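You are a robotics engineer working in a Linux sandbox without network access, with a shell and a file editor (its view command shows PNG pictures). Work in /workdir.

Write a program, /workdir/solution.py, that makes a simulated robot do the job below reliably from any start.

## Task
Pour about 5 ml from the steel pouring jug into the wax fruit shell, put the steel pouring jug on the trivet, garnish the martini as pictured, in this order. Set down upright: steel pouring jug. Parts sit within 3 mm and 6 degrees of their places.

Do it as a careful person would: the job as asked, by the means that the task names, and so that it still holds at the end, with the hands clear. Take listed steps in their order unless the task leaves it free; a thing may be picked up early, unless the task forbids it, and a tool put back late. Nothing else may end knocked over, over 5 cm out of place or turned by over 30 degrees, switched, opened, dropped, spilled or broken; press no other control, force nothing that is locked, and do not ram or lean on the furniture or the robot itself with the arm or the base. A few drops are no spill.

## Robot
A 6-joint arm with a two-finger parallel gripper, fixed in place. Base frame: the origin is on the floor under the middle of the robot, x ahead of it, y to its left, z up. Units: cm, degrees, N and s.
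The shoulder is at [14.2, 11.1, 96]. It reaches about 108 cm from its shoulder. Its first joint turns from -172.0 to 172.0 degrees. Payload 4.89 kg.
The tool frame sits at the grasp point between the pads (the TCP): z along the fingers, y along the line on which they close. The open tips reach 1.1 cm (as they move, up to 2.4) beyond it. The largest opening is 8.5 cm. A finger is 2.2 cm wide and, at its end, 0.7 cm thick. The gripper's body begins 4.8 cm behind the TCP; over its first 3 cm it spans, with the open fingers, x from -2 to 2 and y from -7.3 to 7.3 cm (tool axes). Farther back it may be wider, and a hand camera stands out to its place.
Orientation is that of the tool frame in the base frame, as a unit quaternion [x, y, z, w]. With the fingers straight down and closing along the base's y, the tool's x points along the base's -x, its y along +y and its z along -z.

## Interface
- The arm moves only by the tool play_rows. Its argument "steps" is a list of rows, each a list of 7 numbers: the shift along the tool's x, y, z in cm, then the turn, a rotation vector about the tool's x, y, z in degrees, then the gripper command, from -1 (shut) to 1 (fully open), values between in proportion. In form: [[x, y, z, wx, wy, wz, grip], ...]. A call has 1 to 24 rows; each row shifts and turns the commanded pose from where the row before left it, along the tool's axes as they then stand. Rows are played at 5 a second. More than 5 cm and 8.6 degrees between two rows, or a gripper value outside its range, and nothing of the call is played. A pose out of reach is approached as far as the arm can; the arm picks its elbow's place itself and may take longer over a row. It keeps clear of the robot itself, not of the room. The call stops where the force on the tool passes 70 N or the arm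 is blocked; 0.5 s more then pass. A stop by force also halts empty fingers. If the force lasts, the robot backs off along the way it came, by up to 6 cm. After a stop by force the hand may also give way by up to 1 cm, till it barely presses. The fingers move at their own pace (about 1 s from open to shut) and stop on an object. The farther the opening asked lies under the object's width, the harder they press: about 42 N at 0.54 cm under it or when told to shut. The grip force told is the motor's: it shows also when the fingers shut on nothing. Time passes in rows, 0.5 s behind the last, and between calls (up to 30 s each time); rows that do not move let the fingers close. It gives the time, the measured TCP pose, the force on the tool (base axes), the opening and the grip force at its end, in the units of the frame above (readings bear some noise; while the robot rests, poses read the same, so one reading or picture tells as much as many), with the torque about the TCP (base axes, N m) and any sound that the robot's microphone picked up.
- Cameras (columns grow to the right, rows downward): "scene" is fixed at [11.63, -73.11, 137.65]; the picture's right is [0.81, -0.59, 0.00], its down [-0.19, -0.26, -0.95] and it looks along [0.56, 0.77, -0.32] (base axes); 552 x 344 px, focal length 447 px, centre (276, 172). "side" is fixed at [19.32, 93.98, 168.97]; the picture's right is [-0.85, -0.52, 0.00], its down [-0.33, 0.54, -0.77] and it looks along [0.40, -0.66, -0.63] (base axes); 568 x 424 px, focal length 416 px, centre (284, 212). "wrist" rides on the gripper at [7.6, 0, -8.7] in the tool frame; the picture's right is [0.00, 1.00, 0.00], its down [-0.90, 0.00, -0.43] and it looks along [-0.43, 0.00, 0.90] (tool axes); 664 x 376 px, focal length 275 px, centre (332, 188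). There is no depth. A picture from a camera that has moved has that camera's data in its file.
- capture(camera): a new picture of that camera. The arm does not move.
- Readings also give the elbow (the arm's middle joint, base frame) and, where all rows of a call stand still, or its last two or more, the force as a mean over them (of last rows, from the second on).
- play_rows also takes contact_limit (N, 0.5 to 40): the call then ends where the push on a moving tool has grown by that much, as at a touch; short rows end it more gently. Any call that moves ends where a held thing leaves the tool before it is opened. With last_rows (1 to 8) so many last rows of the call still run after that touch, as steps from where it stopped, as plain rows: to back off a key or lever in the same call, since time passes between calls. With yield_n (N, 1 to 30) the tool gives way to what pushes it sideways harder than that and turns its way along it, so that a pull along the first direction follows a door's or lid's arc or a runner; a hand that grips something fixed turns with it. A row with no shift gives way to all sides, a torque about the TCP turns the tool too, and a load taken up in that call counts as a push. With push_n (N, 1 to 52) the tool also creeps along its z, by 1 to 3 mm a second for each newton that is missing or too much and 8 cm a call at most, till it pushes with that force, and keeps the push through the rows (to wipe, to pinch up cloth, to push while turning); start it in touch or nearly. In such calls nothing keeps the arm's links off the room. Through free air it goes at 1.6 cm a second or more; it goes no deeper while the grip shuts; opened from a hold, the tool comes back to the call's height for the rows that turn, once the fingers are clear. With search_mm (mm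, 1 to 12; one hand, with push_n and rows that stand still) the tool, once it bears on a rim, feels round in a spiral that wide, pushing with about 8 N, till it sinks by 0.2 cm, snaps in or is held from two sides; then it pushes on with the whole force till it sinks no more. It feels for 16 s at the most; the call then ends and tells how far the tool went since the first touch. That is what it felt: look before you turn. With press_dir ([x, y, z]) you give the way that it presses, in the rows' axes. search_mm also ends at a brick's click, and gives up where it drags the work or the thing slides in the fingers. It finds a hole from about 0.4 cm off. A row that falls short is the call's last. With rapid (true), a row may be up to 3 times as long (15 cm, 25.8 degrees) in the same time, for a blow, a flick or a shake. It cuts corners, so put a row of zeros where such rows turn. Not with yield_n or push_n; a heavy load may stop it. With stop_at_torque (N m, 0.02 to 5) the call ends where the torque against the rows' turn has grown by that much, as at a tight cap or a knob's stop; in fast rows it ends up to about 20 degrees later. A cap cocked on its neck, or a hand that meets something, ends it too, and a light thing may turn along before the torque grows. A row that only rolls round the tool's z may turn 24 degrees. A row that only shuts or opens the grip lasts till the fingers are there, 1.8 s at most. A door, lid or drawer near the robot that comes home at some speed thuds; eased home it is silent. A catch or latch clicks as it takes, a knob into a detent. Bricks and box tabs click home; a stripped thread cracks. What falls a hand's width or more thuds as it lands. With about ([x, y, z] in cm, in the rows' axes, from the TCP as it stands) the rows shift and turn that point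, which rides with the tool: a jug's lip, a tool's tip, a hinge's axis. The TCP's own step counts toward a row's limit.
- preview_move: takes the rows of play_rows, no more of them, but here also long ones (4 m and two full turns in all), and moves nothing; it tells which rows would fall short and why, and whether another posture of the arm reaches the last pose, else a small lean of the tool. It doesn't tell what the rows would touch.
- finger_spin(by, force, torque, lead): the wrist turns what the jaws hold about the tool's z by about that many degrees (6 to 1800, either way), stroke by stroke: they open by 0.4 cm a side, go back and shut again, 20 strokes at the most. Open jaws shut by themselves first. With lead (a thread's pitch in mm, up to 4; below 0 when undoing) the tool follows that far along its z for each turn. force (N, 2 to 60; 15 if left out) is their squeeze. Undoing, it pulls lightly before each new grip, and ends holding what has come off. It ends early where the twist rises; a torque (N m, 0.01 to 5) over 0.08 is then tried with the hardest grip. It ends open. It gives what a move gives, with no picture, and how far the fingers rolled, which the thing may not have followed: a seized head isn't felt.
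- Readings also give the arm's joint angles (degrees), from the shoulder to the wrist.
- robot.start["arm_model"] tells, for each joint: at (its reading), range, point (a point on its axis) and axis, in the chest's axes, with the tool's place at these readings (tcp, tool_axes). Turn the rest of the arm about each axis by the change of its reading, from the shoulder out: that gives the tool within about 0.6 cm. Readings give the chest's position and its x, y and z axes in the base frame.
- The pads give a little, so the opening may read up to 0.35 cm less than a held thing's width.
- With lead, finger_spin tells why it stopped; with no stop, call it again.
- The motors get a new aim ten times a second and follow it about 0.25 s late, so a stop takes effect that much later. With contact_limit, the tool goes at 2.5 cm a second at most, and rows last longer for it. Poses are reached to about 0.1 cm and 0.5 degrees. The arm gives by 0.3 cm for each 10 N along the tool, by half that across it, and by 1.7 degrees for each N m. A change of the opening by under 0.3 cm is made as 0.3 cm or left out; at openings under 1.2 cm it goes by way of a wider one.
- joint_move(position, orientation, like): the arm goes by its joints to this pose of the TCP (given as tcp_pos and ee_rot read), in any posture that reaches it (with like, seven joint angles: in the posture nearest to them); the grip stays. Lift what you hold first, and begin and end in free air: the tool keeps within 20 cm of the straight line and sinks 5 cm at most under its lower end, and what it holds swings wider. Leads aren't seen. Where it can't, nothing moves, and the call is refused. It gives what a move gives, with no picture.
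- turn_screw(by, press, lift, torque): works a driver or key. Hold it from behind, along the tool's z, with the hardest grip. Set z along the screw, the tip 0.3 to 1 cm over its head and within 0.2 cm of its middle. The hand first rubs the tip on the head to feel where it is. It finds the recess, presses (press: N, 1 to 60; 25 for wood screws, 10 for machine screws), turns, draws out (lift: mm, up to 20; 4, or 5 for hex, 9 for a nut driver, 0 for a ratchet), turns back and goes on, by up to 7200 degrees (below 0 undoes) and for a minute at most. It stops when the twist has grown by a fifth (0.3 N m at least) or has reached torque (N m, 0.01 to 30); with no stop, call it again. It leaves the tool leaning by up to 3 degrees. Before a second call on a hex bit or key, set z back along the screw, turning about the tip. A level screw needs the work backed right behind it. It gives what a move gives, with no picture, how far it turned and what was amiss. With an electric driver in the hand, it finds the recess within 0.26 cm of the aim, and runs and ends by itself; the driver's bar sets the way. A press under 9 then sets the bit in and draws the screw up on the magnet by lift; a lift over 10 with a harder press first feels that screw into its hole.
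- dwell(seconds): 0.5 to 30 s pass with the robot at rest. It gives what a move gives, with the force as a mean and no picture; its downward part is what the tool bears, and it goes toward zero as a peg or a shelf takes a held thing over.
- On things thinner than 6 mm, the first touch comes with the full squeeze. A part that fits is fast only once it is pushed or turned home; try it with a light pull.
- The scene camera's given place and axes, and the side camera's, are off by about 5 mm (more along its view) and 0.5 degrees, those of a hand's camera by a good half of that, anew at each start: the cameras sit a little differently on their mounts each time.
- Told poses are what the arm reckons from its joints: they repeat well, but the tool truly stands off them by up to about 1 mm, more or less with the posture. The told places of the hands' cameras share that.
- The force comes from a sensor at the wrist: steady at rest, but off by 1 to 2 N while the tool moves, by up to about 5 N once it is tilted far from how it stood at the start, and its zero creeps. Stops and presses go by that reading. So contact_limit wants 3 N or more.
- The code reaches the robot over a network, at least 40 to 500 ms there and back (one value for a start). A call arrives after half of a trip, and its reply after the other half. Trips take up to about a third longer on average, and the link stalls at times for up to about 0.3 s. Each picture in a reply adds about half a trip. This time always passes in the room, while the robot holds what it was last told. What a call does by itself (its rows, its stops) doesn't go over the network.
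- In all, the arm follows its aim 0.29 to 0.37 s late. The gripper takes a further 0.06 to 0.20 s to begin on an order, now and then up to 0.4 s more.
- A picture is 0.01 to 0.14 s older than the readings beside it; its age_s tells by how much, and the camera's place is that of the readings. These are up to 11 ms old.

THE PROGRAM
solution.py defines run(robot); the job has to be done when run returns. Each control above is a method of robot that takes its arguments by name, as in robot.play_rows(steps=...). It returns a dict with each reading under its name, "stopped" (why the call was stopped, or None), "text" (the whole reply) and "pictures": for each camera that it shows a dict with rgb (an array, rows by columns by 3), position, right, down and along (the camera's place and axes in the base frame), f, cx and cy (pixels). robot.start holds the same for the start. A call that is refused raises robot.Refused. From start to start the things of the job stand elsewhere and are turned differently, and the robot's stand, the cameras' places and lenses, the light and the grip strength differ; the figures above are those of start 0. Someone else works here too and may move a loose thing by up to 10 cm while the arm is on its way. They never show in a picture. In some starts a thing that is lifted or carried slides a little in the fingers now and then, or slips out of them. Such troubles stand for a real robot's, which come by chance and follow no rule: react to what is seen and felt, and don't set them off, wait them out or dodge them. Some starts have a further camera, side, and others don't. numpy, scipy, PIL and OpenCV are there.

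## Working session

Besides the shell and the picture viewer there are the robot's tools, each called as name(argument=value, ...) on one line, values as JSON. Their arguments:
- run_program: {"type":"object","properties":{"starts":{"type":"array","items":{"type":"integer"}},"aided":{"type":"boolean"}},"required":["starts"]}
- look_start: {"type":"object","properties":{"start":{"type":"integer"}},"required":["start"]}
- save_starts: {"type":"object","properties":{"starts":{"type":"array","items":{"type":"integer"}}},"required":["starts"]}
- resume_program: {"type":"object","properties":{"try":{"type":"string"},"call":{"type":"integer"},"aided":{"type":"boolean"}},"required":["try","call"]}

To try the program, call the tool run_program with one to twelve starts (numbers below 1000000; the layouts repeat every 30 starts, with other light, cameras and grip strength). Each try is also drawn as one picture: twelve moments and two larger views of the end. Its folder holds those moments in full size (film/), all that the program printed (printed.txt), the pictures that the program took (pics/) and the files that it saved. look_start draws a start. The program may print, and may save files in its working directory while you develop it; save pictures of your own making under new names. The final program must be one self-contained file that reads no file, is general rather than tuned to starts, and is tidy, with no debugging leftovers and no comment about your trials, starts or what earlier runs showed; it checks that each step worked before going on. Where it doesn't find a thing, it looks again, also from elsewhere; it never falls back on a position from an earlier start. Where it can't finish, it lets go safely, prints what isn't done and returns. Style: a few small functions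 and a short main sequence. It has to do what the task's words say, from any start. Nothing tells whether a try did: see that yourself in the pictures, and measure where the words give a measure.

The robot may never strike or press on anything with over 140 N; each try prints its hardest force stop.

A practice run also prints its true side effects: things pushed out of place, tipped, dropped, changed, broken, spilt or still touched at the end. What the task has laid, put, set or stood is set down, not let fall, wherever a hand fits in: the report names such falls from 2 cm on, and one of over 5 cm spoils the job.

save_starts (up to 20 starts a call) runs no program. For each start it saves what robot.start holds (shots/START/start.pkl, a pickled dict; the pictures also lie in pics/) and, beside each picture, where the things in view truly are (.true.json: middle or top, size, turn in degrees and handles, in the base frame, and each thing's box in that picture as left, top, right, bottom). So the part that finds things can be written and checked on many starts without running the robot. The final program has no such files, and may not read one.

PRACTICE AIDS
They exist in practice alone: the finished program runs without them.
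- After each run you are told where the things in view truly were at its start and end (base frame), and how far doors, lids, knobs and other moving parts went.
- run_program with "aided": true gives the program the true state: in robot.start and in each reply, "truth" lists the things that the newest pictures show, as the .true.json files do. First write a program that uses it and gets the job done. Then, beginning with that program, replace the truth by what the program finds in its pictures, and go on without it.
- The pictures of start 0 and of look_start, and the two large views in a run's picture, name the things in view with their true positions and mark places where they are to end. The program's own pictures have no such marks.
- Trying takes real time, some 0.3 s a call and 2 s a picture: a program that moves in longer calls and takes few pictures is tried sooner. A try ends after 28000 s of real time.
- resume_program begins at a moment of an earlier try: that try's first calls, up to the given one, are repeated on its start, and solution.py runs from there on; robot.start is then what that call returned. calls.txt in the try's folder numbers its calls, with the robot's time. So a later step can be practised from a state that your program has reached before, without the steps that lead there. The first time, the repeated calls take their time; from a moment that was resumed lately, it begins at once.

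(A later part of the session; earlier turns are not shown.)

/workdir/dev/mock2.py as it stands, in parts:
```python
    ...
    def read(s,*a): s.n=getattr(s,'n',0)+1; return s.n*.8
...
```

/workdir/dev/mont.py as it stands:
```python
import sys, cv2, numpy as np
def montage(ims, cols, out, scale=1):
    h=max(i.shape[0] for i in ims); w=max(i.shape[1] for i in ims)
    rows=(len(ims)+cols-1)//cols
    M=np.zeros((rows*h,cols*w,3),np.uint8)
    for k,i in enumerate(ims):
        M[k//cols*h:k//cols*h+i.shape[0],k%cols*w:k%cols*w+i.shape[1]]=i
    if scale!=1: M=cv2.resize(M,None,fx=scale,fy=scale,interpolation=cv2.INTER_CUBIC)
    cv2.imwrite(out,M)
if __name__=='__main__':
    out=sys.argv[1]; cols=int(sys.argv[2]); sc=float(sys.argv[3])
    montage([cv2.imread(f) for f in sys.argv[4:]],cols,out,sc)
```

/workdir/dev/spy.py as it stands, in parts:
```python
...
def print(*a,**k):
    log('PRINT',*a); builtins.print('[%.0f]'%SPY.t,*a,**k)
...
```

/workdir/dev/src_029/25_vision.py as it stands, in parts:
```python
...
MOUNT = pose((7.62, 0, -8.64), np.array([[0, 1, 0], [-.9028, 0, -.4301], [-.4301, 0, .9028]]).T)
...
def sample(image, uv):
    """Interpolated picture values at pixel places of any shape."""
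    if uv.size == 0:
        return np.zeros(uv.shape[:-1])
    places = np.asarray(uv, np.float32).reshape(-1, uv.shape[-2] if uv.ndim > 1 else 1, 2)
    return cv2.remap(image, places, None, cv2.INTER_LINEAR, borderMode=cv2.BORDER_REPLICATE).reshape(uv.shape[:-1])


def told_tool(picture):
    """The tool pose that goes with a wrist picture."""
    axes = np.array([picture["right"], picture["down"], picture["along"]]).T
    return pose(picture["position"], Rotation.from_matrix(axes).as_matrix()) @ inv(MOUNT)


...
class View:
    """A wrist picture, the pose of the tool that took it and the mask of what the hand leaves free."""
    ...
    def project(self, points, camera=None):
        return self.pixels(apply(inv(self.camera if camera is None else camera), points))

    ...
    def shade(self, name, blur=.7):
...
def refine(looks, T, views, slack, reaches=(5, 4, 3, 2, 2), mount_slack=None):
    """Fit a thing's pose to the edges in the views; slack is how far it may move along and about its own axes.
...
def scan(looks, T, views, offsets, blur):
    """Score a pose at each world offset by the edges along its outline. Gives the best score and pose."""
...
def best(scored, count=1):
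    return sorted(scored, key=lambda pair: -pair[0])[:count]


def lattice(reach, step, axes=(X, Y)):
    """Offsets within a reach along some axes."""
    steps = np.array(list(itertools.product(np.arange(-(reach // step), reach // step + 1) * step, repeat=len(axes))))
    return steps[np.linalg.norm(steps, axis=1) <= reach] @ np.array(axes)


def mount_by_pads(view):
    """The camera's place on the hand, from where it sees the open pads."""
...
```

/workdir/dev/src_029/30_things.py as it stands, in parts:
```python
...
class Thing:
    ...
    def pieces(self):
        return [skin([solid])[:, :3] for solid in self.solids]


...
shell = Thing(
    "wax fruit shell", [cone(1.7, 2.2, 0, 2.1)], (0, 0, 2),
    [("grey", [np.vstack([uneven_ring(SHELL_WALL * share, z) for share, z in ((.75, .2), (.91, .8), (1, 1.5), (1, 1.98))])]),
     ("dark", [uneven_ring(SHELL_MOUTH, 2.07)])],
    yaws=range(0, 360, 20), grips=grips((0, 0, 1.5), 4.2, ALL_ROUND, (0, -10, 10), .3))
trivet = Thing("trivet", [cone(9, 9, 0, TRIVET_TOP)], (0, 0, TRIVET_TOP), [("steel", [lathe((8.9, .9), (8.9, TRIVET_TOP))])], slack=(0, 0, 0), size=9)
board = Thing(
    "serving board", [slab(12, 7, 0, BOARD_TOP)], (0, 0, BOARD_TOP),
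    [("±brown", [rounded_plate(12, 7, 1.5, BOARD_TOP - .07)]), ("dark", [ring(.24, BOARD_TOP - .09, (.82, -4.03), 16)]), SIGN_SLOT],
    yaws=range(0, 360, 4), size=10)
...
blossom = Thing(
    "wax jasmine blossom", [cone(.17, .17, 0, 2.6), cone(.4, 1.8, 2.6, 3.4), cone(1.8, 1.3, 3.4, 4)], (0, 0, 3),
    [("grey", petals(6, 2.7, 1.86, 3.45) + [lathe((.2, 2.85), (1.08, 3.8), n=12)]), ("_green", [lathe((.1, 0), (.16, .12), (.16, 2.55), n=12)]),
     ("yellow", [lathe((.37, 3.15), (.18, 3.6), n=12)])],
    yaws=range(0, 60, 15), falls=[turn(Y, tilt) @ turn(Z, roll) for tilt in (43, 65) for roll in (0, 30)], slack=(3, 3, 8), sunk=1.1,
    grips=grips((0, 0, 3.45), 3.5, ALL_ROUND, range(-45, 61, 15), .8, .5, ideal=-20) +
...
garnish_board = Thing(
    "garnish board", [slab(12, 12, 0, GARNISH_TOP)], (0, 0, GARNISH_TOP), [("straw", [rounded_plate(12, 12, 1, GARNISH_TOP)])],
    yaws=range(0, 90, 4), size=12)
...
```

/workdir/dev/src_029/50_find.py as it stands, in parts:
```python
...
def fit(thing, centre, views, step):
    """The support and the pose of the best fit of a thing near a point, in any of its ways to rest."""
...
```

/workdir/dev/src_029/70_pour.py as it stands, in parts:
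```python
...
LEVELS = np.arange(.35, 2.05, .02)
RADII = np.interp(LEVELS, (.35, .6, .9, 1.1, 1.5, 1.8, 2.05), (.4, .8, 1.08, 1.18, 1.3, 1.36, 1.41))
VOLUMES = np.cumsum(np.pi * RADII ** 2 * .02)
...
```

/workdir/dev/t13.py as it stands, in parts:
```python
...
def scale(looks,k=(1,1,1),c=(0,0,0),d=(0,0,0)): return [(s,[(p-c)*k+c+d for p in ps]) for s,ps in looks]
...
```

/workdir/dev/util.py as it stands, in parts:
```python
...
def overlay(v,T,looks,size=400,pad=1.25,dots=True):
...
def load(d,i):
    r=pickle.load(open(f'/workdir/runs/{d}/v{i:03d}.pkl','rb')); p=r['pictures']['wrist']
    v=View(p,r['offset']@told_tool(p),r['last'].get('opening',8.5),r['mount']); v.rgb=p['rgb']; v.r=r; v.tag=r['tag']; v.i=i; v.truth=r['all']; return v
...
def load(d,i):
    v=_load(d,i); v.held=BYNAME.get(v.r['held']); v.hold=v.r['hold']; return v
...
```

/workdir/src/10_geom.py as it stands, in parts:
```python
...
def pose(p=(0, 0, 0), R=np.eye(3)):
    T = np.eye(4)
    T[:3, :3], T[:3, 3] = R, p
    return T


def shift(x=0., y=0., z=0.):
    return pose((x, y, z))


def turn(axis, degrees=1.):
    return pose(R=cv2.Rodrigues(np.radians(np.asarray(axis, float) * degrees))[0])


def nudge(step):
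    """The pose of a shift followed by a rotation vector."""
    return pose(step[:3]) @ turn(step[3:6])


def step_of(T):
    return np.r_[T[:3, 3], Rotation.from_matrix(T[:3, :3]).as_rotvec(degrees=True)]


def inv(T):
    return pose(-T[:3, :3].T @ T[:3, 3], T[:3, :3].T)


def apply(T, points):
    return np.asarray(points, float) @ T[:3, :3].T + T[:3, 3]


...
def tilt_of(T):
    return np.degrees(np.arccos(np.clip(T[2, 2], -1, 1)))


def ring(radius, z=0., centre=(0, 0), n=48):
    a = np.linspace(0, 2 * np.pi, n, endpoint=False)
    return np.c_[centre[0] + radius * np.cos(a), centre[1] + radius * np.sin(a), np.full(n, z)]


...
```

View /tmp/m117.png

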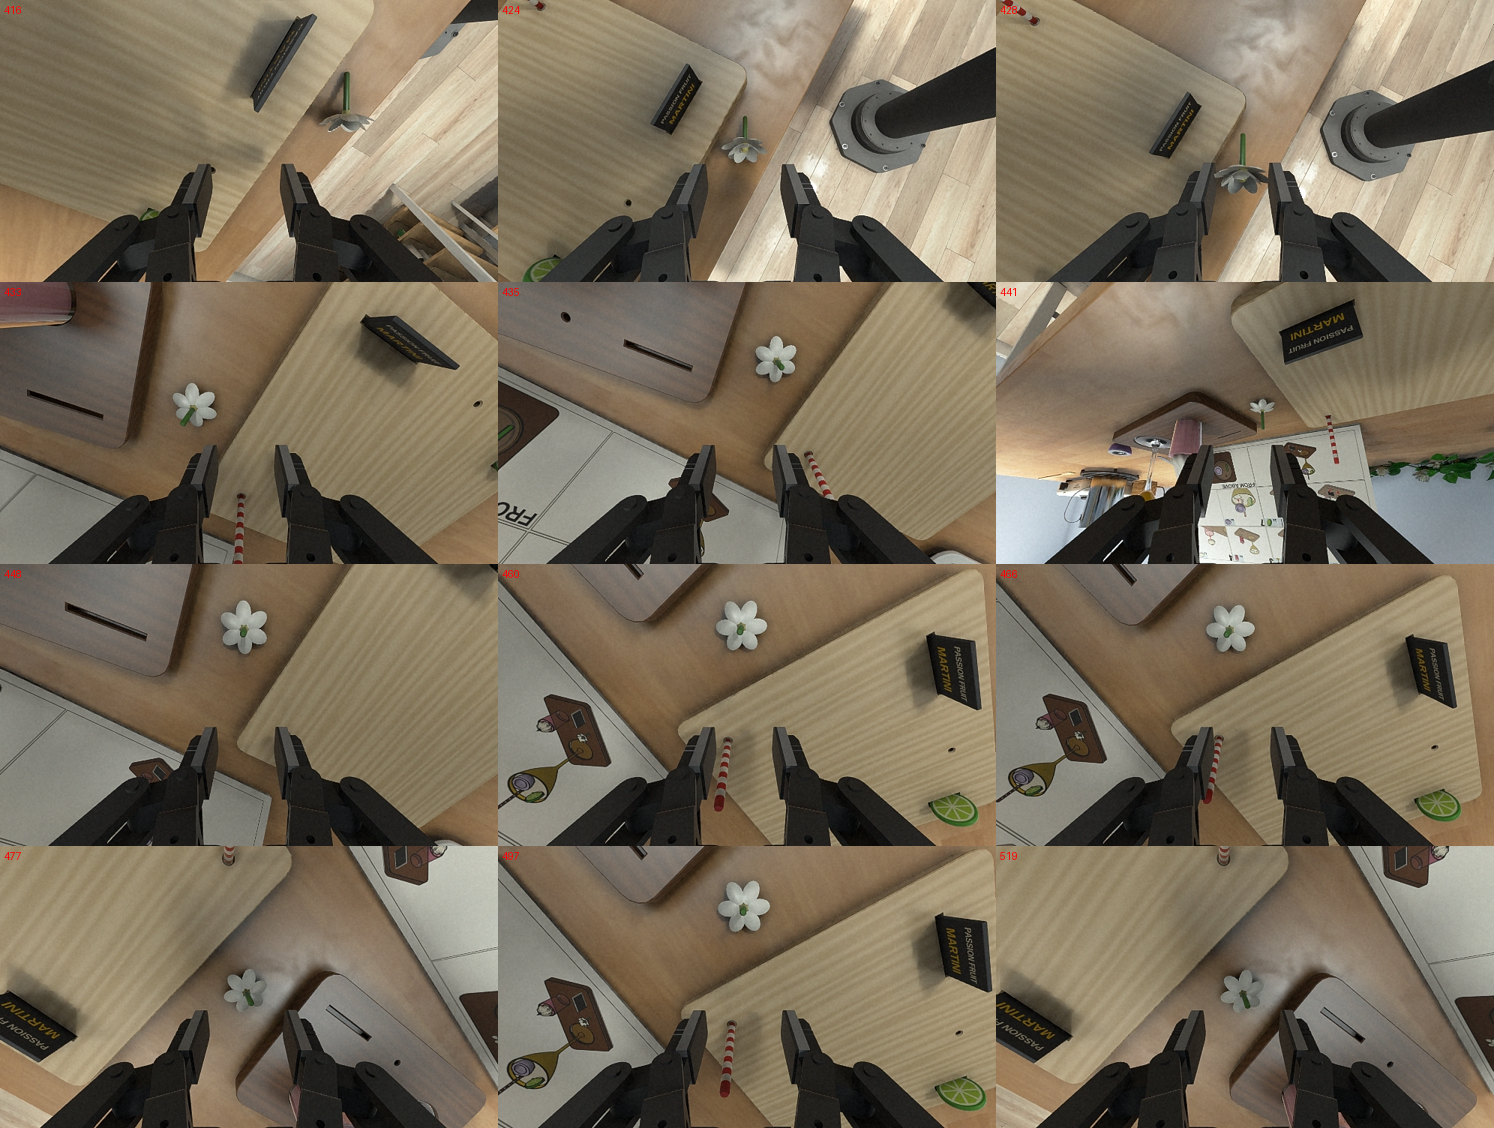

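```bash
cd /workdir && cat > dev/endcheck.py <<'E'
"""usage: rows of  start | board x y yaw | trivet x y | jug x y z yaw | martini x y z yaw | shot xyz | swirl xyz | sign xyz yaw | blossom xyz | lime xyz yaw | straw xyz | shell xyz"""
import sys,numpy as np
def R(a): a=np.radians(a); return np.array([[np.cos(a),-np.sin(a)],[np.sin(a),np.cos(a)]])
w=lambda a,p:(a+p/2)%p-p/2
for l in sys.stdin:
    if not l.strip(): continue
    s,b,t,j,m,sh,sw,si,bl,li,st,se=[np.array(x.split(),float) for x in l.split('|')]
    def off(p,base,yaw,loc,z): return 10*np.linalg.norm(np.r_[p[:2]-base[:2]-R(yaw)@loc,p[2]-z])
    d=dict(martini=off(m,b,b[2],(-6,1.2),99.8),shot=off(sh,b,b[2],(6,3),95.3),swirl=off(sw,sh,0,(0,0),97.8),sign=off(si,b,b[2],(7.51,-4.19),92.8),blossom=off(bl,b,b[2],(.82,-4.03),92.6),
           lime=off(li,m,m[3],(-2.5,-1),108.2),straw=off(st,m,m[3],(-1.2,2.8),109.3),shell=off(se,m,m[3],(2.4,0),108.0))
    print(int(s[0]),' '.join('%s %.1f'%kv for kv in d.items()),'| yaw martini %d sign %d lime %d | jug off centre %.0f mm'%(w(m[3]-b[2],360),w(si[3]-b[2],180),w(li[3]-m[3],180),off(j,t,j[3],(-2.15,0),99.6)))
E
python dev/endcheck.py <<'E'
118|57.9 22.5 -89|81.5 -34.5|79.3 -35.0 99.6 13|59.0 28.6 99.8 -89|61.0 16.6 95.3|61.0 16.5 97.8|53.8 15.0 92.8 -89|53.9 21.6 92.6|58.0 31.0 108.2 -91|61.8 29.8 109.3|59.1 26.1 108.0
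119|56.3 33.6 80|76.5 -19.5|75.3 -21.4 99.6 60|54.1 27.8 99.8 79|54.4 40.1 95.3|54.4 40.0 97.8|61.8 40.2 92.8 -100|60.3 33.8 92.6|54.6 25.2 108.2 -100|51.2 27.2 109.3|54.5 30.2 108.0
120|63.7 20.5 -157|86.5 -29.5|84.4 -30.0 99.6 13|69.6 21.7 99.8 -160|59.3 15.5 95.3|59.4 15.4 97.8|55.1 21.5 92.8 -157|61.4 23.9 92.6|71.7 23.3 108.2 -161|71.7 19.5 109.3|67.3 20.9 108.0
121|54.1 35.6 171|76.5 -19.5|75.0 -20.9 99.6 45|60.0 33.5 99.8 173|47.8 33.5 95.3|47.7 33.5 97.8|47.3 40.8 92.8 -8|53.9 39.7 92.6|62.6 34.2 108.2 174|60.8 30.5 109.3|57.5 33.8 108.0
122|63.4 18.0 -97|86.5 -34.5|84.3 -35.1 99.6 15|65.5 23.7 99.8 -98|65.7 11.7 95.3|65.7 11.6 97.8|58.4 11.1 92.8 -97|59.3 17.7 92.6|64.8 26.3 108.2 -99|68.4 24.5 109.3|65.1 21.3 108.0
123|68.0 29.1 -105|86.5 -24.5|85.6 -26.4 99.6 61|70.8 34.6 99.8 -103|69.4 22.5 95.3|69.4 22.5 97.8|62.0 22.9 92.8 -105|63.9 29.4 92.6|70.2 37.3 108.2 -104|73.7 35.1 109.3|70.3 32.1 108.0
124|44.8 17.4 21|66.5 -34.5|65.3 -36.3 99.6 59|38.8 16.4 99.8 21|49.3 22.3 95.3|49.3 22.3 97.8|53.4 16.2 92.8 -158|47.1 14.0 92.6|36.9 14.5 108.2 -158|36.7 18.5 109.3|41.1 17.2 108.0
125|53.0 34.9 -103|71.5 -19.5|70.1 -21.0 99.6 46|55.5 40.5 99.8 -102|54.5 28.4 95.3|54.5 28.4 97.8|47.2 28.6 92.8 -103|48.8 35.1 92.6|55.0 43.1 108.2 -103|58.6 41.1 109.3|54.9 38.1 108.0
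126|59.2 16.2 147|81.5 -34.5|79.5 -35.0 99.6 14|63.5 11.8 99.8 147|52.5 17.0 95.3|52.5 17.0 97.8|55.3 23.9 92.8 -33|60.7 20.0 92.6|66.2 11.3 108.2 148|63.0 8.8 109.3|61.4 13.1 108.0
127|64.7 30.0 166|86.5 -29.5|84.5 -29.8 99.6 14|70.2 27.3 99.8 165|58.1 28.6 95.3|58.1 28.5 97.8|58.4 36.0 92.8 -14|64.9 34.2 92.6|72.9 27.6 108.2 165|70.6 24.3 109.3|67.8 27.9 108.0
128|48.0 34.7 -73|66.5 -19.5|66.6 -21.6 99.6 91|47.3 40.8 99.8 -74|52.6 29.9 95.3|52.6 30.0 97.8|46.2 26.3 92.8 -73|44.4 32.8 92.6|45.7 43.0 108.2 -74|49.6 42.8 109.3|47.9 38.4 108.0
E
ls -t dev | head -n 30 | tr '\n' ' '; cat dev/ed.py; cat dev/mock2.py
```

```text
118 martini 0.8 shot 0.5 swirl 1.0 sign 0.9 blossom 0.2 lime 0.9 straw 0.5 shell 1.2 | yaw martini 0 sign 0 lime -2 | jug off centre 1 mm
119 martini 1.0 shot 0.7 swirl 1.0 sign 1.0 blossom 1.4 lime 0.5 straw 0.9 shell 0.7 | yaw martini -1 sign 0 lime 1 | jug off centre 1 mm
120 martini 1.0 shot 1.2 swirl 1.4 sign 0.9 blossom 0.3 lime 2.2 straw 0.3 shell 0.5 | yaw martini -3 sign 0 lime -1 | jug off centre 0 mm
121 martini 1.6 shot 1.2 swirl 1.0 sign 1.2 blossom 0.2 lime 0.1 straw 0.9 shell 1.2 | yaw martini 2 sign 1 lime 1 | jug off centre 1 mm
122 martini 2.1 shot 0.6 swirl 1.0 sign 0.9 blossom 0.2 lime 0.6 straw 0.4 shell 0.7 | yaw martini -1 sign 0 lime -1 | jug off centre 1 mm
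123 martini 0.9 shot 0.6 swirl 0.0 sign 0.3 blossom 0.5 lime 1.9 straw 1.1 shell 1.7 | yaw martini 2 sign 0 lime -1 | jug off centre 1 mm
124 martini 0.4 shot 0.6 swirl 0.0 sign 0.9 blossom 1.1 lime 1.0 straw 0.9 shell 0.8 | yaw martini 0 sign 1 lime 1 | jug off centre 1 mm
125 martini 0.3 shot 0.8 swirl 0.0 sign 0.8 blossom 1.3 lime 0.7 straw 1.1 shell 1.1 | yaw martini 1 sign 0 lime -1 | jug off centre 1 mm
126 martini 1.5 shot 0.6 swirl 0.0 sign 1.5 blossom 0.3 lime 0.6 straw 0.2 shell 0.9 | yaw martini 0 sign 0 lime 1 | jug off centre 1 mm
127 martini 0.9 shot 0.8 swirl 1.0 sign 1.2 blossom 0.9 lime 0.3 straw 0.4 shell 0.8 | yaw martini -1 sign 0 lime 0 | jug off centre 2 mm
128 martini 0.9 shot 0.6 swirl 1.0 sign 0.1 blossom 0.6 lime 0.9 straw 1.0 shell 1.1 | yaw martini -1 sign 0 lime 0 | jug off centre 1 mm
endcheck.py t29.py o.png t28.py e36.py mock2.py fallen.pkl t27.py e35.py t26.py t25.py extra.py src_029 t18.py e34.py t24.py t23.py t22.py e33.py e32.py t21.py t20.py t19.py src_028 e31.py e30.py src_026 t17.py e29.py t16.py def sub(f,a,b,n=1):
    f='/workdir/src/'+{'G':'10_geom','A':'20_arm','V':'25_vision','T':'30_things','H':'40_hand','F':'50_find','P':'60_place','O':'70_pour','M':'80_main'}[f]+'.py'
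    s=open(f).read(); assert s.count(a)>=1,(f,a); open(f,'w').write(s.replace(a,b) if n==0 else s.replace(a,b,n))
def between(f,a,b,new):
    f='/workdir/src/'+{'G':'10_geom','A':'20_arm','V':'25_vision','T':'30_things','H':'40_hand','F':'50_find','P':'60_place','O':'70_pour','M':'80_main'}[f]+'.py'
    s=open(f).read(); i=s.index(a); j=s.index(b,i) if b else len(s); open(f,'w').write(s[:i]+new+s[j:])
G,A,V,T,H,F,P,O,M='GAVTHFPOM'
import sys,os,time,glob,traceback
sys.path.insert(0,'/workdir/dev')
from mock import *
def one(k,verbose=False):
    G={}
    for f in sorted(glob.glob('/workdir/src/[1-8]*.py')): exec(compile(open(f).read(),f,'exec'),G)
    g=type('g',(),{k:staticmethod(v) if callable(v) else v for k,v in G.items() if not k.startswith('__')})
    m=Mock(k%30,G); T={t['name']:t for t in m.start['truth']}; true={}
    for th in g.THINGS:
        t=T.get(th.name)
        if t and 'centre' in t and 'size' in t and th not in(g.leaflet,g.trivet,g.garnish_board):
            P=g.pose(t['centre'])@g.turn(g.Z,t['yaw'])@g.turn(g.Y,t['tilt'])@g.shift(z=-t['size'][2]/2)
            if th is g.jug: P=P@g.shift(2.15)
            if th is g.lime: P=P@g.turn(g.Z,90)
            if th is g.martini and t['tilt']>10: P=g.shift(z=.05+90-g.apply(P,np.vstack(th.pieces()))[:,2].min())@P
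            true[th]=pickle.load(open('/workdir/dev/lying.pkl','rb')).get(k,{}).get(th.name,P)
    c=T['trivet'].get('top') or T['trivet']['centre']
    true[g.trivet]=g.shift(c[0],c[1],90); true[g.leaflet]=g.shift(c[0]-3,c[1]+63,90); true[g.garnish_board]=true[g.sign]@g.shift(-6.5,8.5,-.4)
    true.setdefault(g.straw,true[g.sign]@g.shift(1.9,17,-.2))
    real=pickle.load(open('/workdir/dev/fallen.pkl','rb')).get(k,{})
    for th in g.THINGS:
        if th.name in real and th not in (g.jug,g.workshop): true[th]=real[th.name]
    out=[]; 
    G['log']=lambda *a: (verbose and print(round(m.t),*a), a[0]=='heel' and a[1]<.4 and out.append('heel%.1f'%a[1]), a[0]=='plan' and os.environ.get('PLAN') and out.append('%s:%.1f'%(a[1].split()[-1][:4] if 'candle' not in a[1] else a[1][:4],a[2])))
    G['print']=lambda *a: (lambda x: x in out or out.append(x))('!'+' '.join(map(str,a)).replace('no way to get hold of the','HOLD'))
    G['note']=lambda *a:None; G['GIVE']={}
    G['sweep']=lambda th,*a,**k:[(.8,true[th])]
    G['fit']=lambda th,*a,**k:(.8,true[th])
    G['refit']=lambda th,*a,**k:th.pose
    G['refine']=lambda L,T,*a,**k:(.8,T)
    G['fit_hold']=lambda *a,**k:None; G['follow_lip']=lambda a,v:v; G['wall_colours']=lambda *a:None; G['mount_by_pads']=lambda v:g.MOUNT
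    def read(s,*a): s.n=getattr(s,'n',0)+1; return s.n*.8
    G['Gauge'].read=read
    def lower(arm,P,*a,**k): arm.move(P); return 0.
    G['lower']=lower
    lg=G['let_go']
    def let_go(arm):
        th=arm.held; true[th]=arm.tool@arm.hold; m.w=0; lg(arm)
        if th is g.swirl and g.tilt_of(true[th])>15: true[th]=g.shift(*g.apply(true[th],th.middle)[:2],90)
    G['let_go']=let_go
    pk=G['pick']; m.w=0
    def pick(arm,th,grip,width,*a): m.w=width; pk(arm,th,grip,width,*a)
    G['pick']=pick
    rep=m.rep
    def rep2(stopped=None): m.o=max(m.o,m.w); return rep(stopped)
    m.rep=rep2
    pl=G['plan']; seen=set()
    def plan(arm,th,seat):
        try: return pl(arm,th,seat)
        except G['Trouble']:
            if th.name not in seen and os.environ.get('WHY'):
                seen.add(th.name); R=[]
                for c,Gp,w in th.grips:
                    A=th.pose@Gp
                    if abs(A[2,1])>.3: continue
                    r=[(g.Space(g.placed(th)).room(P,o),i,P,o) for i,(P,o) in enumerate([(A,w),(A,w+1.6),(A@g.back_off(th),w+1.6),(g.shift(z=3)@A,w+1.6)])]
                    R.append((min(r,key=lambda x:x[0]),Gp,w))
                (r,i,P,o),Gp,w=max(R,key=lambda x:x[0][0])
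                who=min([(g.Space([(t.pose,t.solids)],0).room(P,o),t.name) for t in g.THINGS if t is not th and t.pose is not None]+[(g.Space([]).room(P,o),'table')])
                out.append('\n   WHY %s best %.2f stage %d %s seat %.2f tilt %d'%(th.name,r,i,who[1],max(g.access(th,seat.base)(seat.pose(y)@Gp,w) for _,y in seat.yaws()),g.tilt_of(Gp@g.FINGERS_DOWN)))
            raise
    G['plan']=plan
    rt=G['route']
    def route(A,B,o,load,ob,pace,*a):
        r=rt(A,B,o,load,ob,pace,*a)
        if r is None and verbose:
            print('NOROUTE',[f.name for f in traceback.extract_stack()[5:-1]],A[:3,3],g.joints(A),ob.room(A,o,load),B[:3,3],g.joints(B),ob.room(B,o,load)); pickle.dump((A,B,o,load,{t.name:t.pose for t in g.THINGS},ob.__dict__),open(f'/tmp/nr{k}.pkl','wb')); raise SystemExit
        return r
    G['route']=route
    t0=time.time()
    try: G['run'](m)
    except Exception: out.append(traceback.format_exc()[-600:])
    return 'start %d t %d pics %d cpu %d '%(k,m.t,m.pics,time.time()-t0)+' '.join(out)
if __name__=='__main__':
    np.set_printoptions(precision=2,suppress=True,linewidth=200)
    ks=[int(a) for a in sys.argv[1:] if a!='-v'] or range(30)
    if '-v' in sys.argv: print(one(ks[0],True))
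    else:
        import multiprocessing as mp
        with mp.Pool(2) as p:
            for r in p.imap(one,ks): print(r,flush=True)
```

```bash
cd /workdir && grep -l "def run" dev/*.py | xargs ls -t | head -n 8; f=$(grep -l "def run" dev/*.py | xargs ls -t | head -n 2); for x in $f; do echo "== $x"; cat $x; done; cat dev/util.py
```

```text
dev/weigh.py
dev/exp1.py
dev/nopour.py
dev/x1.py
dev/e8.py
dev/s13.py
dev/e7.py
dev/e6.py
== dev/weigh.py


def weigh(arm):
    locate(arm, shell); home = shell.pose
    c = np.array(SPY.truth['kitchen scale']['centre']); point = c + [-3.5, -4.5, .9]
    workshop.solids = [s for s in workshop.solids if s[1] != 108]
    seat = Seat(trivet, inv(trivet.pose) @ pose(point), 0)
    grip, width, yaw = plan(arm, shell, seat)
    pick(arm, shell, grip, width); insert(arm, seat, yaw)
    arm.robot.dwell(seconds=3)
    views_from(arm, viewpoints(arm, c + [-8, 0, 1], 20, [(0, -14)])); log('WEIGHED')
    back = Seat(trivet, inv(trivet.pose) @ pose(home[:3, 3]), 0)
    shell.pose = pose([*shell.pose[:2, 3], point[2]], shell.pose[:3, :3])
    grip, width, yaw = plan(arm, shell, back)
    pick(arm, shell, grip, width); insert(arm, back, yaw)


def run(robot):
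    global ENOUGH
    arm = Arm(robot)
    shell.grips += grips((0, 0, 1.5), 4.2, ALL_ROUND, (-20, 20, -30, 30), .3)
    first = 1.5 + int(robot.start['pictures']['wrist']['rgb'].sum()) % 20 / 10
    gauge = Gauge()
    for step, amount in (survey, 0), (calibrate, 0), (weigh, 0), (pour, first), (park_jug, 0), (weigh, 0), (pour, 4.6), (park_jug, 0), (weigh, 0):
        ENOUGH = amount
        attempt(arm, step, *[gauge] * (step is pour))
LIMIT=1300
== dev/exp1.py


def trials(arm, thing, offsets):
    global GIVE
    locate(arm, thing); grip, width, yaw = plan(arm, thing, thing.seat); pick(arm, thing, grip, width)
    for k, y in enumerate(offsets):
        line_up(arm, thing.seat, yaw)
        GIVE = dict(yield_n=2) if k % 2 else {}
        log('TRIAL', thing.name, k, y)
        try:
            enter(arm, thing.seat, yaw, y * Y)
        except arm.robot.Refused as e:
            log('REFUSED', str(e))
        GIVE = {}
        arm.move(shift(z=thing.seat.depth + 1) @ arm.aim, .25)
    if thing is martini:
        insert(arm, thing.seat, yaw); is_seated(thing, locate(arm, thing))
    else:
        drop(arm, thing)


def drop(arm, thing):
    if not arm.held:
        locate(arm, thing); grip, width, yaw = plan(arm, thing, thing.seat); pick(arm, thing, grip, width)
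    dice = np.random.default_rng(int(abs(arm.tool[0, 3]) * 1000))
    for _ in range(200):
        p = np.r_[garnish_board.centre()[:2] + dice.uniform(-9, 9, 2), 95] if dice.random() < .5 else along_table(dice.uniform(12, 42)) + [dice.uniform(-6, 4), 0, 4]
        T = pose(p) @ turn(Z, dice.uniform(-60, 60)) @ pose(R=(arm.tool @ arm.hold)[:3, :3]) @ turn(X, dice.choice((-35, 35))) @ inv(arm.hold)
        if space(thing).room(T, 3, arm.load()) > 1 and Space(placed(thing, board, garnish_board), 0).gap(np.r_[p, 0][None]) > 4:
            break
    arm.travel(T); arm.grip(3); log('DROP', thing.name, p); put_back(arm)


def run(robot):
    arm = Arm(robot)
    for step in [(survey,), (calibrate,), (trials, martini, (0, 0, .1, .1)), (trials, sign, (0, 0, .1, .1, -.1, -.1)), (assemble, sign),
                 (drop, straw), (assemble, straw), (drop, lime), (assemble, lime)]:
        if not attempt(arm, *step): break
    attempt(arm, clear_away)
LIMIT=850
import sys,pickle,glob,time,json,os
sys.path.insert(0,'/workdir/dev')
from mont import montage
from scipy.spatial.distance import cdist
for _f in sorted(glob.glob('/workdir/src/[1-8]*.py')): exec(open(_f).read())
np.set_printoptions(precision=3,suppress=True,linewidth=200)
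def loadv(d,tag=None):
    V=[]
    for f in sorted(glob.glob(f'/workdir/runs/{d}/v*.pkl')):
        r=pickle.load(open(f,'rb')); c=r['pictures']['wrist']
        if tag and r['tag']!=tag: continue
        R=np.array([c['right'],c['down'],c['along']]).T; u,_,vt=np.linalg.svd(R)
        V.append(dict(C=pose(c['position'],u@vt),rgb=c['rgb'],r=r,tag=r['tag'],truth=r.get('all')))
    return V
def prj(C,P):
    q=apply(inv(C),P); return q[...,:2]/q[...,2:]*275+[331.5,187.5]
def ortho(v,T,xr,yr,k,D=np.eye(4)):
    x,y=np.meshgrid(np.arange(*xr,1/k),np.arange(yr[1],yr[0],-1/k))
    u=prj(v['C']@D,apply(T,np.dstack([x,y,0*x]))).astype(np.float32)
    return cv2.remap(v['rgb'][...,::-1].copy(),u[...,0],u[...,1],cv2.INTER_CUBIC)
def grid(im,xr,yr,k,s=1):
    im=im.copy()
    for x in np.arange(np.ceil(xr[0]),xr[1],s):
        for y in np.arange(np.ceil(yr[0]),yr[1],s):
            cv2.circle(im,(int(round((x-xr[0])*k)),int(round((yr[1]-y)*k))),2 if x%5==0 and y%5==0 else 1,(0,0,255) if x==0 or y==0 else (0,255,0),-1)
    return im
def views_of(d,tag=None,mount=None):
    out=[]
    for v in loadv(d,tag):
        r=v['r']; L=r.get('last') or dict(tcp_pos=(v['C']@inv(MOUNT))[:3,3],opening=8.5); w=View(r['pictures']['wrist'],pose(L['tcp_pos'],told_tool(r['pictures']['wrist'])[:3,:3]),L['opening'],MOUNT if mount is None else mount); w.rgb=v['rgb']; w.truth=v['truth'] or {t['name']:t for t in r.get('truth',[])}; w.tag=v['tag']; out.append(w)
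    return out
def vortho(v,T,xr,yr,k):
    x,y=np.meshgrid(np.arange(*xr,1/k),np.arange(yr[1],yr[0],-1/k))
    u=v.project(apply(T,np.dstack([x,y,0*x]))).astype(np.float32)
    return cv2.remap(v.rgb[...,::-1].copy(),u[...,0],u[...,1],cv2.INTER_CUBIC)
def overlay(v,T,looks,size=400,pad=1.25,dots=True):
    P=np.vstack([p for _,ps in looks for p in ps]); u=v.project(apply(T,P)); c=(u.max(0)+u.min(0))/2; k=size/max((u.max(0)-u.min(0)).max()*pad,40)
    M=np.array([[-k,0,size/2+k*c[0]],[0,-k,size/2+k*c[1]]])
    im=cv2.warpAffine(v.rgb[...,::-1].copy(),M,(size,size),flags=cv2.INTER_CUBIC)
    im=(255*(im/255)**.8).astype(np.uint8)
    if dots:
      for _,sh,p,n,uv in edges(v,T,looks):
        o,cl=edge_offsets(v,sh,n,uv,2)
        for a,b,g in zip(uv,o,cl):
            cv2.circle(im,tuple((16*(M[:,:2]@a+M[:,2])).round().astype(int)),20,(0,255,0) if g>.4 and abs(b)<1 else (0,0,255),-1,cv2.LINE_AA,4)
    return im
def report(looks,T,V):
    for sh,ps in looks:
        A=[];b=[];w=[]
        for v in V:
            for _,s,p,n,uv in edges(v,T,[(sh,ps)]):
                o,cl=edge_offsets(v,s,n,uv,2.5); J=np.einsum('nk,nkj->nj',n,motion(lambda D:v.project(apply(T@D,p)))[...,:3])
                z=apply(inv(v.camera),apply(T,p))[:,2]
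                A.append(np.c_[J,275/z]);b.append(o);w.append(cl)
        if not A: continue
        A,b,w=map(np.concatenate,(A,b,w)); x=np.zeros(4)
        for s in (2,1,.7,.5,.5):
            W=w/(1+((b-A@x)/s)**2)**2; x=np.linalg.solve(A.T*W@A+np.eye(4),A.T@(W*b))
        print('   ',sh,'at',ps[0].mean(0).round(2),'shift',x[:3],'grow %.3f'%x[3],'support %.2f'%np.mean(w*(abs(b-A@x)<1)),'rms %.2f'%np.sqrt(np.sum(W*(b-A@x)**2)/W.sum()))
def rounded(a,b,r,z,c=(0,0)):
    p=ring(r,z,n=24); return p+np.sign(p*[1,1,0]+[1e-6,1e-6,0])*[a-r,b-r,0]+[*c,0]
def fitmodel(make,par,sets,slack,reaches=(6,5,4,3,3,2,2,2),pr=.3,fixed=()):
    """make(**par)->looks; sets: list of [T,views]; optimises par and poses (pieces keep vertex identity)"""
    names=[k for k in par if k not in fixed]; par=dict(par); p0=dict(par); T0=[s[0] for s in sets]
    for reach in reaches:
        L=make(**par); Ld=[make(**{**par,k:par[k]+.01}) for k in names]
        A=[];b=[];w=[]; n=len(names)+6*len(sets)
        for si,(T,V) in enumerate(sets):
            for v in V:
                for li,(sh,ps) in enumerate(L):
                    E=[e for e in edges(v,T,L) if e[0]==li]
                    if not E: continue
                    p,nr,uv=E[0][2:]
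                    allp=np.vstack(ps); D=cdist(p,allp); idx=np.argsort(D,1)[:,:2]; wd=1/(np.take_along_axis(D,idx,1)+1e-6); wd/=wd.sum(1,keepdims=True)
                    J=np.zeros((len(p),n))
                    for j,l2 in enumerate(Ld):
                        dp=((np.vstack(l2[li][1])-allp)[idx]*wd[...,None]).sum(1)
                        J[:,j]=np.sum(nr*(v.project(apply(T,p+dp))-uv),1)*100
                    J[:,len(names)+6*si:len(names)+6*si+6]=np.einsum('nk,nkj->nj',nr,motion(lambda D:v.project(apply(T@D,p))))
                    o,cl=edge_offsets(v,sh,nr,uv,reach); A.append(J);b.append(o);w.append(cl)
        A,b,w=map(np.concatenate,(A,b,w)); sl=[slack]*len(sets) if np.ndim(slack)==1 else slack
        prior=1/np.maximum(np.r_[[pr]*len(names),np.ravel(sl)],1e-4)**2
        sofar=np.r_[[par[k]-p0[k] for k in names],np.ravel([step_of(inv(a)@s[0]) for a,s in zip(T0,sets)])]; x=np.zeros(n)
        for s in reach*np.array([.8,.6,.4,.3,.3]):
            W=w/(1+((b-A@x)/s)**2)**2; x=np.linalg.solve(A.T*W@A+np.diag(prior),A.T@(W*b)-prior*sofar)
        for j,k in enumerate(names): par[k]+=x[j]
        for si,s in enumerate(sets): s[0]=s[0]@nudge(x[len(names)+6*si:][:6])
    print({k:round(float(v),3) for k,v in par.items()},'support %.2f'%np.mean(w*(abs(b-A@x)<1)))
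    for a,s in zip(T0,sets): print('   ',step_of(inv(a)@s[0]))
    return par
def BOARD_(bx=-6,by=1,br=3.9,sx=6,sy=3,sr=1.93,hx=.9,hy=-4.1,hr=.25,lx=7.6,ly=-4.2,ll=2.63,lw=.21):
    return [('±brown',[rounded(12,7,1.5,1.8)]),('dark',[ring(br,1.8,(bx,by))]),('dark',[ring(sr,1.8,(sx,sy))]),('dark',[ring(hr,1.8,(hx,hy))]),('dark',[block((lx-ll,lx+ll),(ly-lw,ly+lw),[1.8])])]


def load(d,i):
    r=pickle.load(open(f'/workdir/runs/{d}/v{i:03d}.pkl','rb')); p=r['pictures']['wrist']
    v=View(p,r['offset']@told_tool(p),r['last'].get('opening',8.5),r['mount']); v.rgb=p['rgb']; v.r=r; v.tag=r['tag']; v.i=i; v.truth=r['all']; return v
def loadall(d,pre=''):
    out=[]
    for f in sorted(glob.glob(f'/workdir/runs/{d}/v*.pkl')):
        r=pickle.load(open(f,'rb'))
        if 'wrist' in r['pictures'] and r['tag'].startswith(pre): out.append(load(d,int(f[-7:-4])))
    return out
log=lambda *a:None
BYNAME={t.name:t for t in THINGS}
def restore(v):
    for t in THINGS: t.pose=v.r['poses'][t.name]
_load=load
def load(d,i):
    v=_load(d,i); v.held=BYNAME.get(v.r['held']); v.hold=v.r['hold']; return v
def truepose(v,th):
    t=v.truth[th.name]; P=pose(t['centre'])@turn(Z,t['yaw'])@shift(z=-t['size'][2]/2)
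    return P@shift(2.15) if th is jug else P@turn(Z,90) if th is lime else P
def draw(v,items,k=1,crop=None):
    im=cv2.resize((255*(v.rgb[...,::-1]/255)**.8).astype(np.uint8),None,fx=k,fy=k,interpolation=cv2.INTER_CUBIC)
    for T,looks,col in items:
        for _,sh,p,n,uv in edges(v,T,looks,4):
            for a in uv: cv2.circle(im,tuple((16*((a+.5)*k-.5)).round().astype(int)),14,col,-1,cv2.LINE_AA,4)
    if crop is not None: im=im[int(crop[1]*k):int(crop[3]*k),int(crop[0]*k):int(crop[2]*k)].copy()
    cv2.putText(im,str(v.i),(5,18),0,.6,(0,0,255),2); return im
```

```bash
cd /workdir && cat > dev/unaid.py <<'E'
exec(open('/workdir/dev/util.py').read())
from PIL import Image
def pic(d,f,opening=8.5,mount=MOUNT):
    p=json.load(open(f[:-4]+'.json')); p['rgb']=np.array(Image.open(f).convert('RGB'))
    v=View(p,told_tool(p),opening,mount); v.rgb=p['rgb']; v.held=None; v.hold=None; v.i=int(os.path.basename(f).split('_')[0]); return v
def files(d): return sorted(glob.glob(f'/workdir/runs/{d}/pics/*_wrist.png'),key=lambda f:int(os.path.basename(f).split('_')[0]))
def mount_of(d):
    V=[pic(d,f) for f in files(d)[1:6]]
    return nudge(np.median([step_of(mount_by_pads(v)@inv(MOUNT)) for v in V],0))@MOUNT
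def volume(d,c):
    m=mount_of(d); V=[pic(d,f,5.4,m) for f in files(d)[-3:]]
    poses=[pose(np.array(c)-[0,0,1.05])@turn(Z,y) for y in shell.yaws]
    s,T=best([refine(shell.looks,T,V,[.4,.4,.2,0,0,5],(7,5,4,3,2,2)) for _,T in best([scan(shell.looks,T,V,lattice(.6,.15),2) for T in poses],3)])[0]
    out=[]; cols=[]
    for v in V:
        wall,eye=np.array([ring(r,z) for r,z in zip(RADII,LEVELS)]),apply(inv(T),v.camera[:3,3])
        mouth=wall+(eye-wall)*((2.1-wall[...,2:])/(eye[2]-wall[...,2:])); uv=v.project(apply(T,wall))
        cols.append(np.where(np.linalg.norm(mouth[...,:2],axis=-1)<1.25,sample(v.shade('yellow',1.),uv),np.nan))
    C=np.hstack(cols); lo,hi=np.nanpercentile(C,[2,80])
    votes=np.cumsum(np.nansum(np.tanh((C-(lo+hi)/2)/.06),1))
    return s,VOLUMES[votes.argmax()],[overlay(v,T,shell.looks,130,1.15,False) for v in V]
E
cat > /tmp/vol.py <<'E'
exec(open('/workdir/dev/unaid.py').read())
E={118:(59.1,26.1),119:(54.5,30.2),120:(67.3,20.9),121:(57.5,33.8),122:(65.1,21.3),123:(70.3,32.1),124:(41.1,17.2),125:(54.9,38.1),126:(61.4,13.1),127:(67.8,27.9),128:(47.9,38.4)}
rows=[]
for k,c in E.items():
    s,v,ims=volume(f'030_start{k}',(*c,108.0)); print(k,'fit %.2f volume %.2f'%(s,v)); im=np.vstack(ims); cv2.putText(im,str(k),(3,15),0,.5,(0,0,255),2); rows.append(im)
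cv2.imwrite('/tmp/shells.png',np.hstack(rows))
E
OMP_NUM_THREADS=1 python /tmp/vol.py
```

```text
118 fit 0.67 volume 3.05
119 fit 0.73 volume 3.05
120 fit 0.65 volume 2.96
121 fit 0.80 volume 2.76
122 fit 0.74 volume 3.15
123 fit 0.71 volume 2.76
124 fit 0.65 volume 2.67
125 fit 0.72 volume 3.46
126 fit 0.75 volume 3.15
127 fit 0.77 volume 2.86
128 fit 0.76 volume 3.35
```

View /tmp/shells.png

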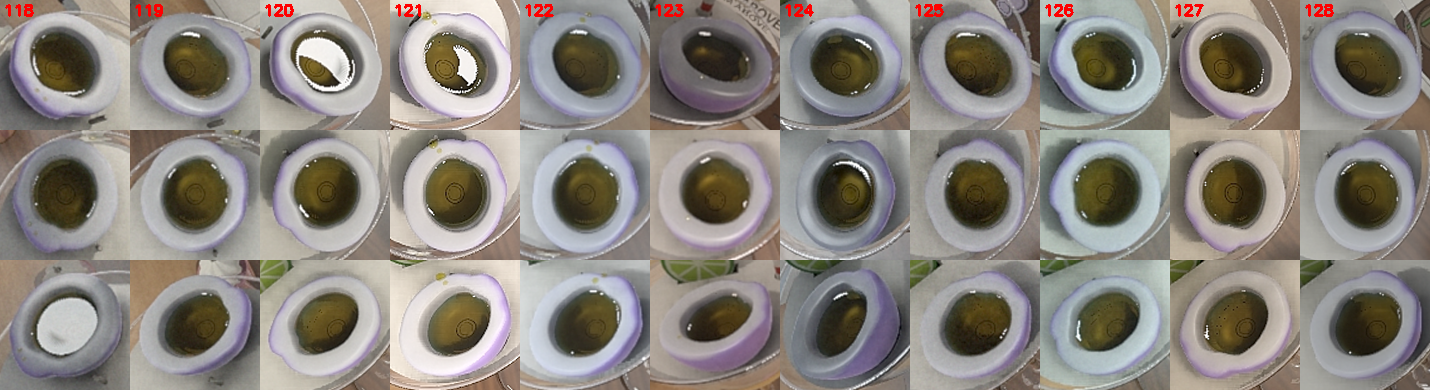

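```bash
cd /workdir && for f in $(grep -l WEIGHED runs/*/log.txt); do echo $f; grep -E "WEIGHED|nod" $f | awk '/WEIGHED/{print "   ",p; print "   ",$0; p=""} /nod/{p=$0}'; done
```

```text
runs/024_start1024/log.txt
    
     192 v35 c83 WEIGHED
     348 v70 c170 nod 82.96 3.15
     443 v87 c222 WEIGHED
     681 v145 c353 nod 85.56 4.86
     778 v162 c404 WEIGHED
runs/024_start1054/log.txt
    
     175 v35 c83 WEIGHED
     323 v73 c176 nod 83.41 2.03
     407 v90 c227 WEIGHED
     585 v138 c338 nod 83.32 4.97
     668 v155 c389 WEIGHED
runs/024_start1084/log.txt
    
     183 v35 c83 WEIGHED
     346 v75 c180 nod 84.41 3.25
     434 v92 c231 WEIGHED
     653 v148 c358 nod 85.07 5.08
     743 v165 c409 WEIGHED
runs/024_start1114/log.txt
    
     180 v35 c83 WEIGHED
     321 v70 c170 nod 81.87 3.35
     403 v87 c221 WEIGHED
     684 v152 c391 nod 78.70 2.86
     770 v166 c438 WEIGHED
runs/024_start1144/log.txt
    
     230 v41 c95 WEIGHED
     396 v77 c184 nod 82.47 3.35
     493 v94 c235 WEIGHED
     754 v156 c380 nod 83.47 6.13
     854 v174 c433 WEIGHED
runs/024_start4/log.txt
    
     169 v35 c83 WEIGHED
     320 v75 c179 nod 83.43 4.63
     399 v92 c230 WEIGHED
     563 v137 c336 nod 82.87 4.63
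     644 v154 c387 WEIGHED
```

```bash
cd /workdir && cat > /tmp/vol2.py <<'E'
exec(open('/workdir/dev/unaid.py').read())
def colours(V,T):
    cols=[]
    for v in V:
        wall,eye=np.array([ring(r,z) for r,z in zip(RADII,LEVELS)]),apply(inv(T),v.camera[:3,3])
        mouth=wall+(eye-wall)*((2.1-wall[...,2:])/(eye[2]-wall[...,2:])); uv=v.project(apply(T,wall))
        cols.append(np.where(np.linalg.norm(mouth[...,:2],axis=-1)<1.25,sample(v.shade('yellow',1.),uv),np.nan))
    return np.hstack(cols)
def both(V,c):
    poses=[pose(np.array(c)-[0,0,1.05])@turn(Z,y) for y in shell.yaws]
    s,T=best([refine(shell.looks,T,V,[.4,.4,.2,0,0,5],(7,5,4,3,2,2)) for _,T in best([scan(shell.looks,T,V,lattice(.6,.15),2) for T in poses],3)])[0]
    C=colours(V,T); lo,hi=np.nanpercentile(C,[2,80])
    rim=np.median([sample(v.shade('yellow',1.),v.project(apply(T,ring(1.7,2.08)))) for v in V])
    return [VOLUMES[np.cumsum(np.nansum(np.tanh((C-t)/.06),1)).argmax()] for t in ((lo+hi)/2,rim+.12)]
if __name__=='__main__':
    rows=[]
    for d,ids in {'024_start1024':(87,162),'024_start1054':(90,155),'024_start1084':(92,165),'024_start1144':(94,174),'024_start4':(92,154)}.items():
        ims=[]
        for i in (35 if d!='024_start1144' else 41,*ids):
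            v=load(d,i); im=v.rgb[...,::-1]; ims.append(cv2.resize(im[20:260,170:500],None,fx=.9,fy=.9))
            if i>50:
                V=[load(d,j) for j in range(i-16,i)]; V=[w for w in V if w.tag.startswith('weigh/locate')][-3:]
                print(d,i,len(V),np.round(both(V,V[0].truth['wax fruit shell']['centre']),2))
        rows.append(np.vstack(ims))
    cv2.imwrite('/tmp/scale.png',np.hstack(rows))
    E={118:(59.1,26.1),119:(54.5,30.2),120:(67.3,20.9),121:(57.5,33.8),122:(65.1,21.3),123:(70.3,32.1),124:(41.1,17.2),125:(54.9,38.1),126:(61.4,13.1),127:(67.8,27.9),128:(47.9,38.4)}
    for k,c in E.items():
        d=f'030_start{k}'; m=mount_of(d); print(k,np.round(both([pic(d,f,5.4,m) for f in files(d)[-3:]],(*c,108.)),2))
E
OMP_NUM_THREADS=1 python /tmp/vol2.py
```

```text
024_start1024 87 3 [2.12 3.98]
024_start1024 162 3 [2.96 5.2 ]
024_start1054 90 3 [1.77 3.25]
024_start1054 155 3 [3.05 4.41]
024_start1084 92 3 [2.48 4.19]
024_start1084 165 3 [3.87 5.42]
024_start1144 94 3 [2.12 3.87]
024_start1144 174 3 [3.05 5.66]
024_start4 92 3 [2.96 4.97]
024_start4 154 3 [3.56 5.08]
118 [3.05 5.2 ]
119 [3.05 4.52]
120 [2.96 5.08]
121 [2.76 4.3 ]
122 [3.15 4.97]
123 [2.76 4.41]
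124 [2.67 4.19]
125 [3.46 5.54]
126 [3.15 5.08]
127 [2.86 4.63]
128 [3.35 5.2 ]
```

View /tmp/scale.png

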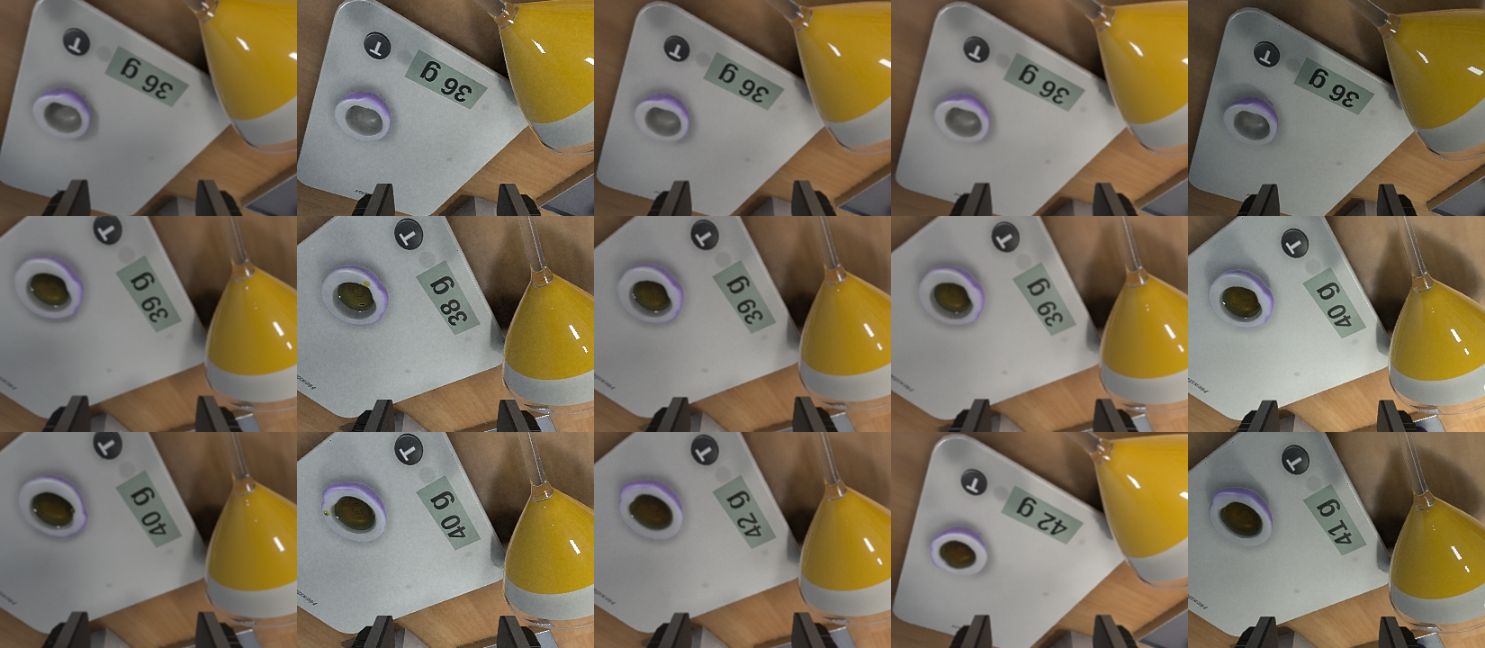

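```bash
cd /workdir && cat > /tmp/hd.py <<'E'
exec(open('/workdir/dev/unaid.py').read())
d='030_start117'; m=mount_of(d); print(step_of(m@inv(MOUNT)))
P=lambda ids:[pic(d,f'/workdir/runs/{d}/pics/{i}_wrist.png',4.7,m) for i in ids]
trivet.pose=shift(81.5,-29.5,90); board.pose=shift(64.7,21.8,90)@turn(Z,98); garnish_board.pose=shift(61,54,90)
sets=[(433,435,437),(446,448,450),(458,460,462),(464,466,468),(473,475,477),(495,497,499)]
def go():
    ims=[]
    for ids in sets:
        V=P(ids); t=time.time(); s,T=fit(blossom,np.array([63.8,37.9,91.]),V,.34)
        print(ids,'%.2f'%s,apply(T,blossom.middle),'tilt %.0f'%tilt_of(T),'lowest %.2f'%apply(T,np.vstack(blossom.pieces()))[:,2].min(),'%.1fs'%(time.time()-t))
        ims.append(np.vstack([overlay(v,T,blossom.looks,200,1.3) for v in V]))
    return np.hstack(ims)
a=go()
blossom.falls=[turn(Y,180)]
b=go()
cv2.imwrite('/tmp/hd.png',np.vstack([a,b]))
E
OMP_NUM_THREADS=1 python /tmp/hd.py
```

```text
[ 0.044  0.178 -0.136 -0.     0.     0.   ]
(433, 435, 437) 0.44 [63.614 38.034 91.082] tilt 33 lowest 88.49 1.5s
(446, 448, 450) 0.30 [63.666 38.084 91.255] tilt 27 lowest 88.51 1.1s
(458, 460, 462) 0.37 [63.678 38.033 91.043] tilt 26 lowest 88.28 1.2s
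(464, 466, 468) 0.40 [63.652 38.031 91.07 ] tilt 28 lowest 88.34 1.1s
(473, 475, 477) 0.35 [63.657 38.085 91.112] tilt 37 lowest 88.62 1.1s
(495, 497, 499) 0.25 [63.795 37.967 91.327] tilt 30 lowest 88.64 1.2s
(433, 435, 437) 0.80 [63.626 38.045 91.006] tilt 180 lowest 90.00 0.9s
(446, 448, 450) 0.76 [63.66  38.053 90.976] tilt 180 lowest 89.97 0.7s
(458, 460, 462) 0.79 [63.648 38.058 90.963] tilt 180 lowest 89.96 0.7s
(464, 466, 468) 0.77 [63.651 38.044 90.988] tilt 180 lowest 89.98 0.7s
(473, 475, 477) 0.56 [63.635 38.053 90.943] tilt 178 lowest 89.91 0.6s
(495, 497, 499) 0.77 [63.787 37.94  90.991] tilt 180 lowest 89.98 0.6s
```

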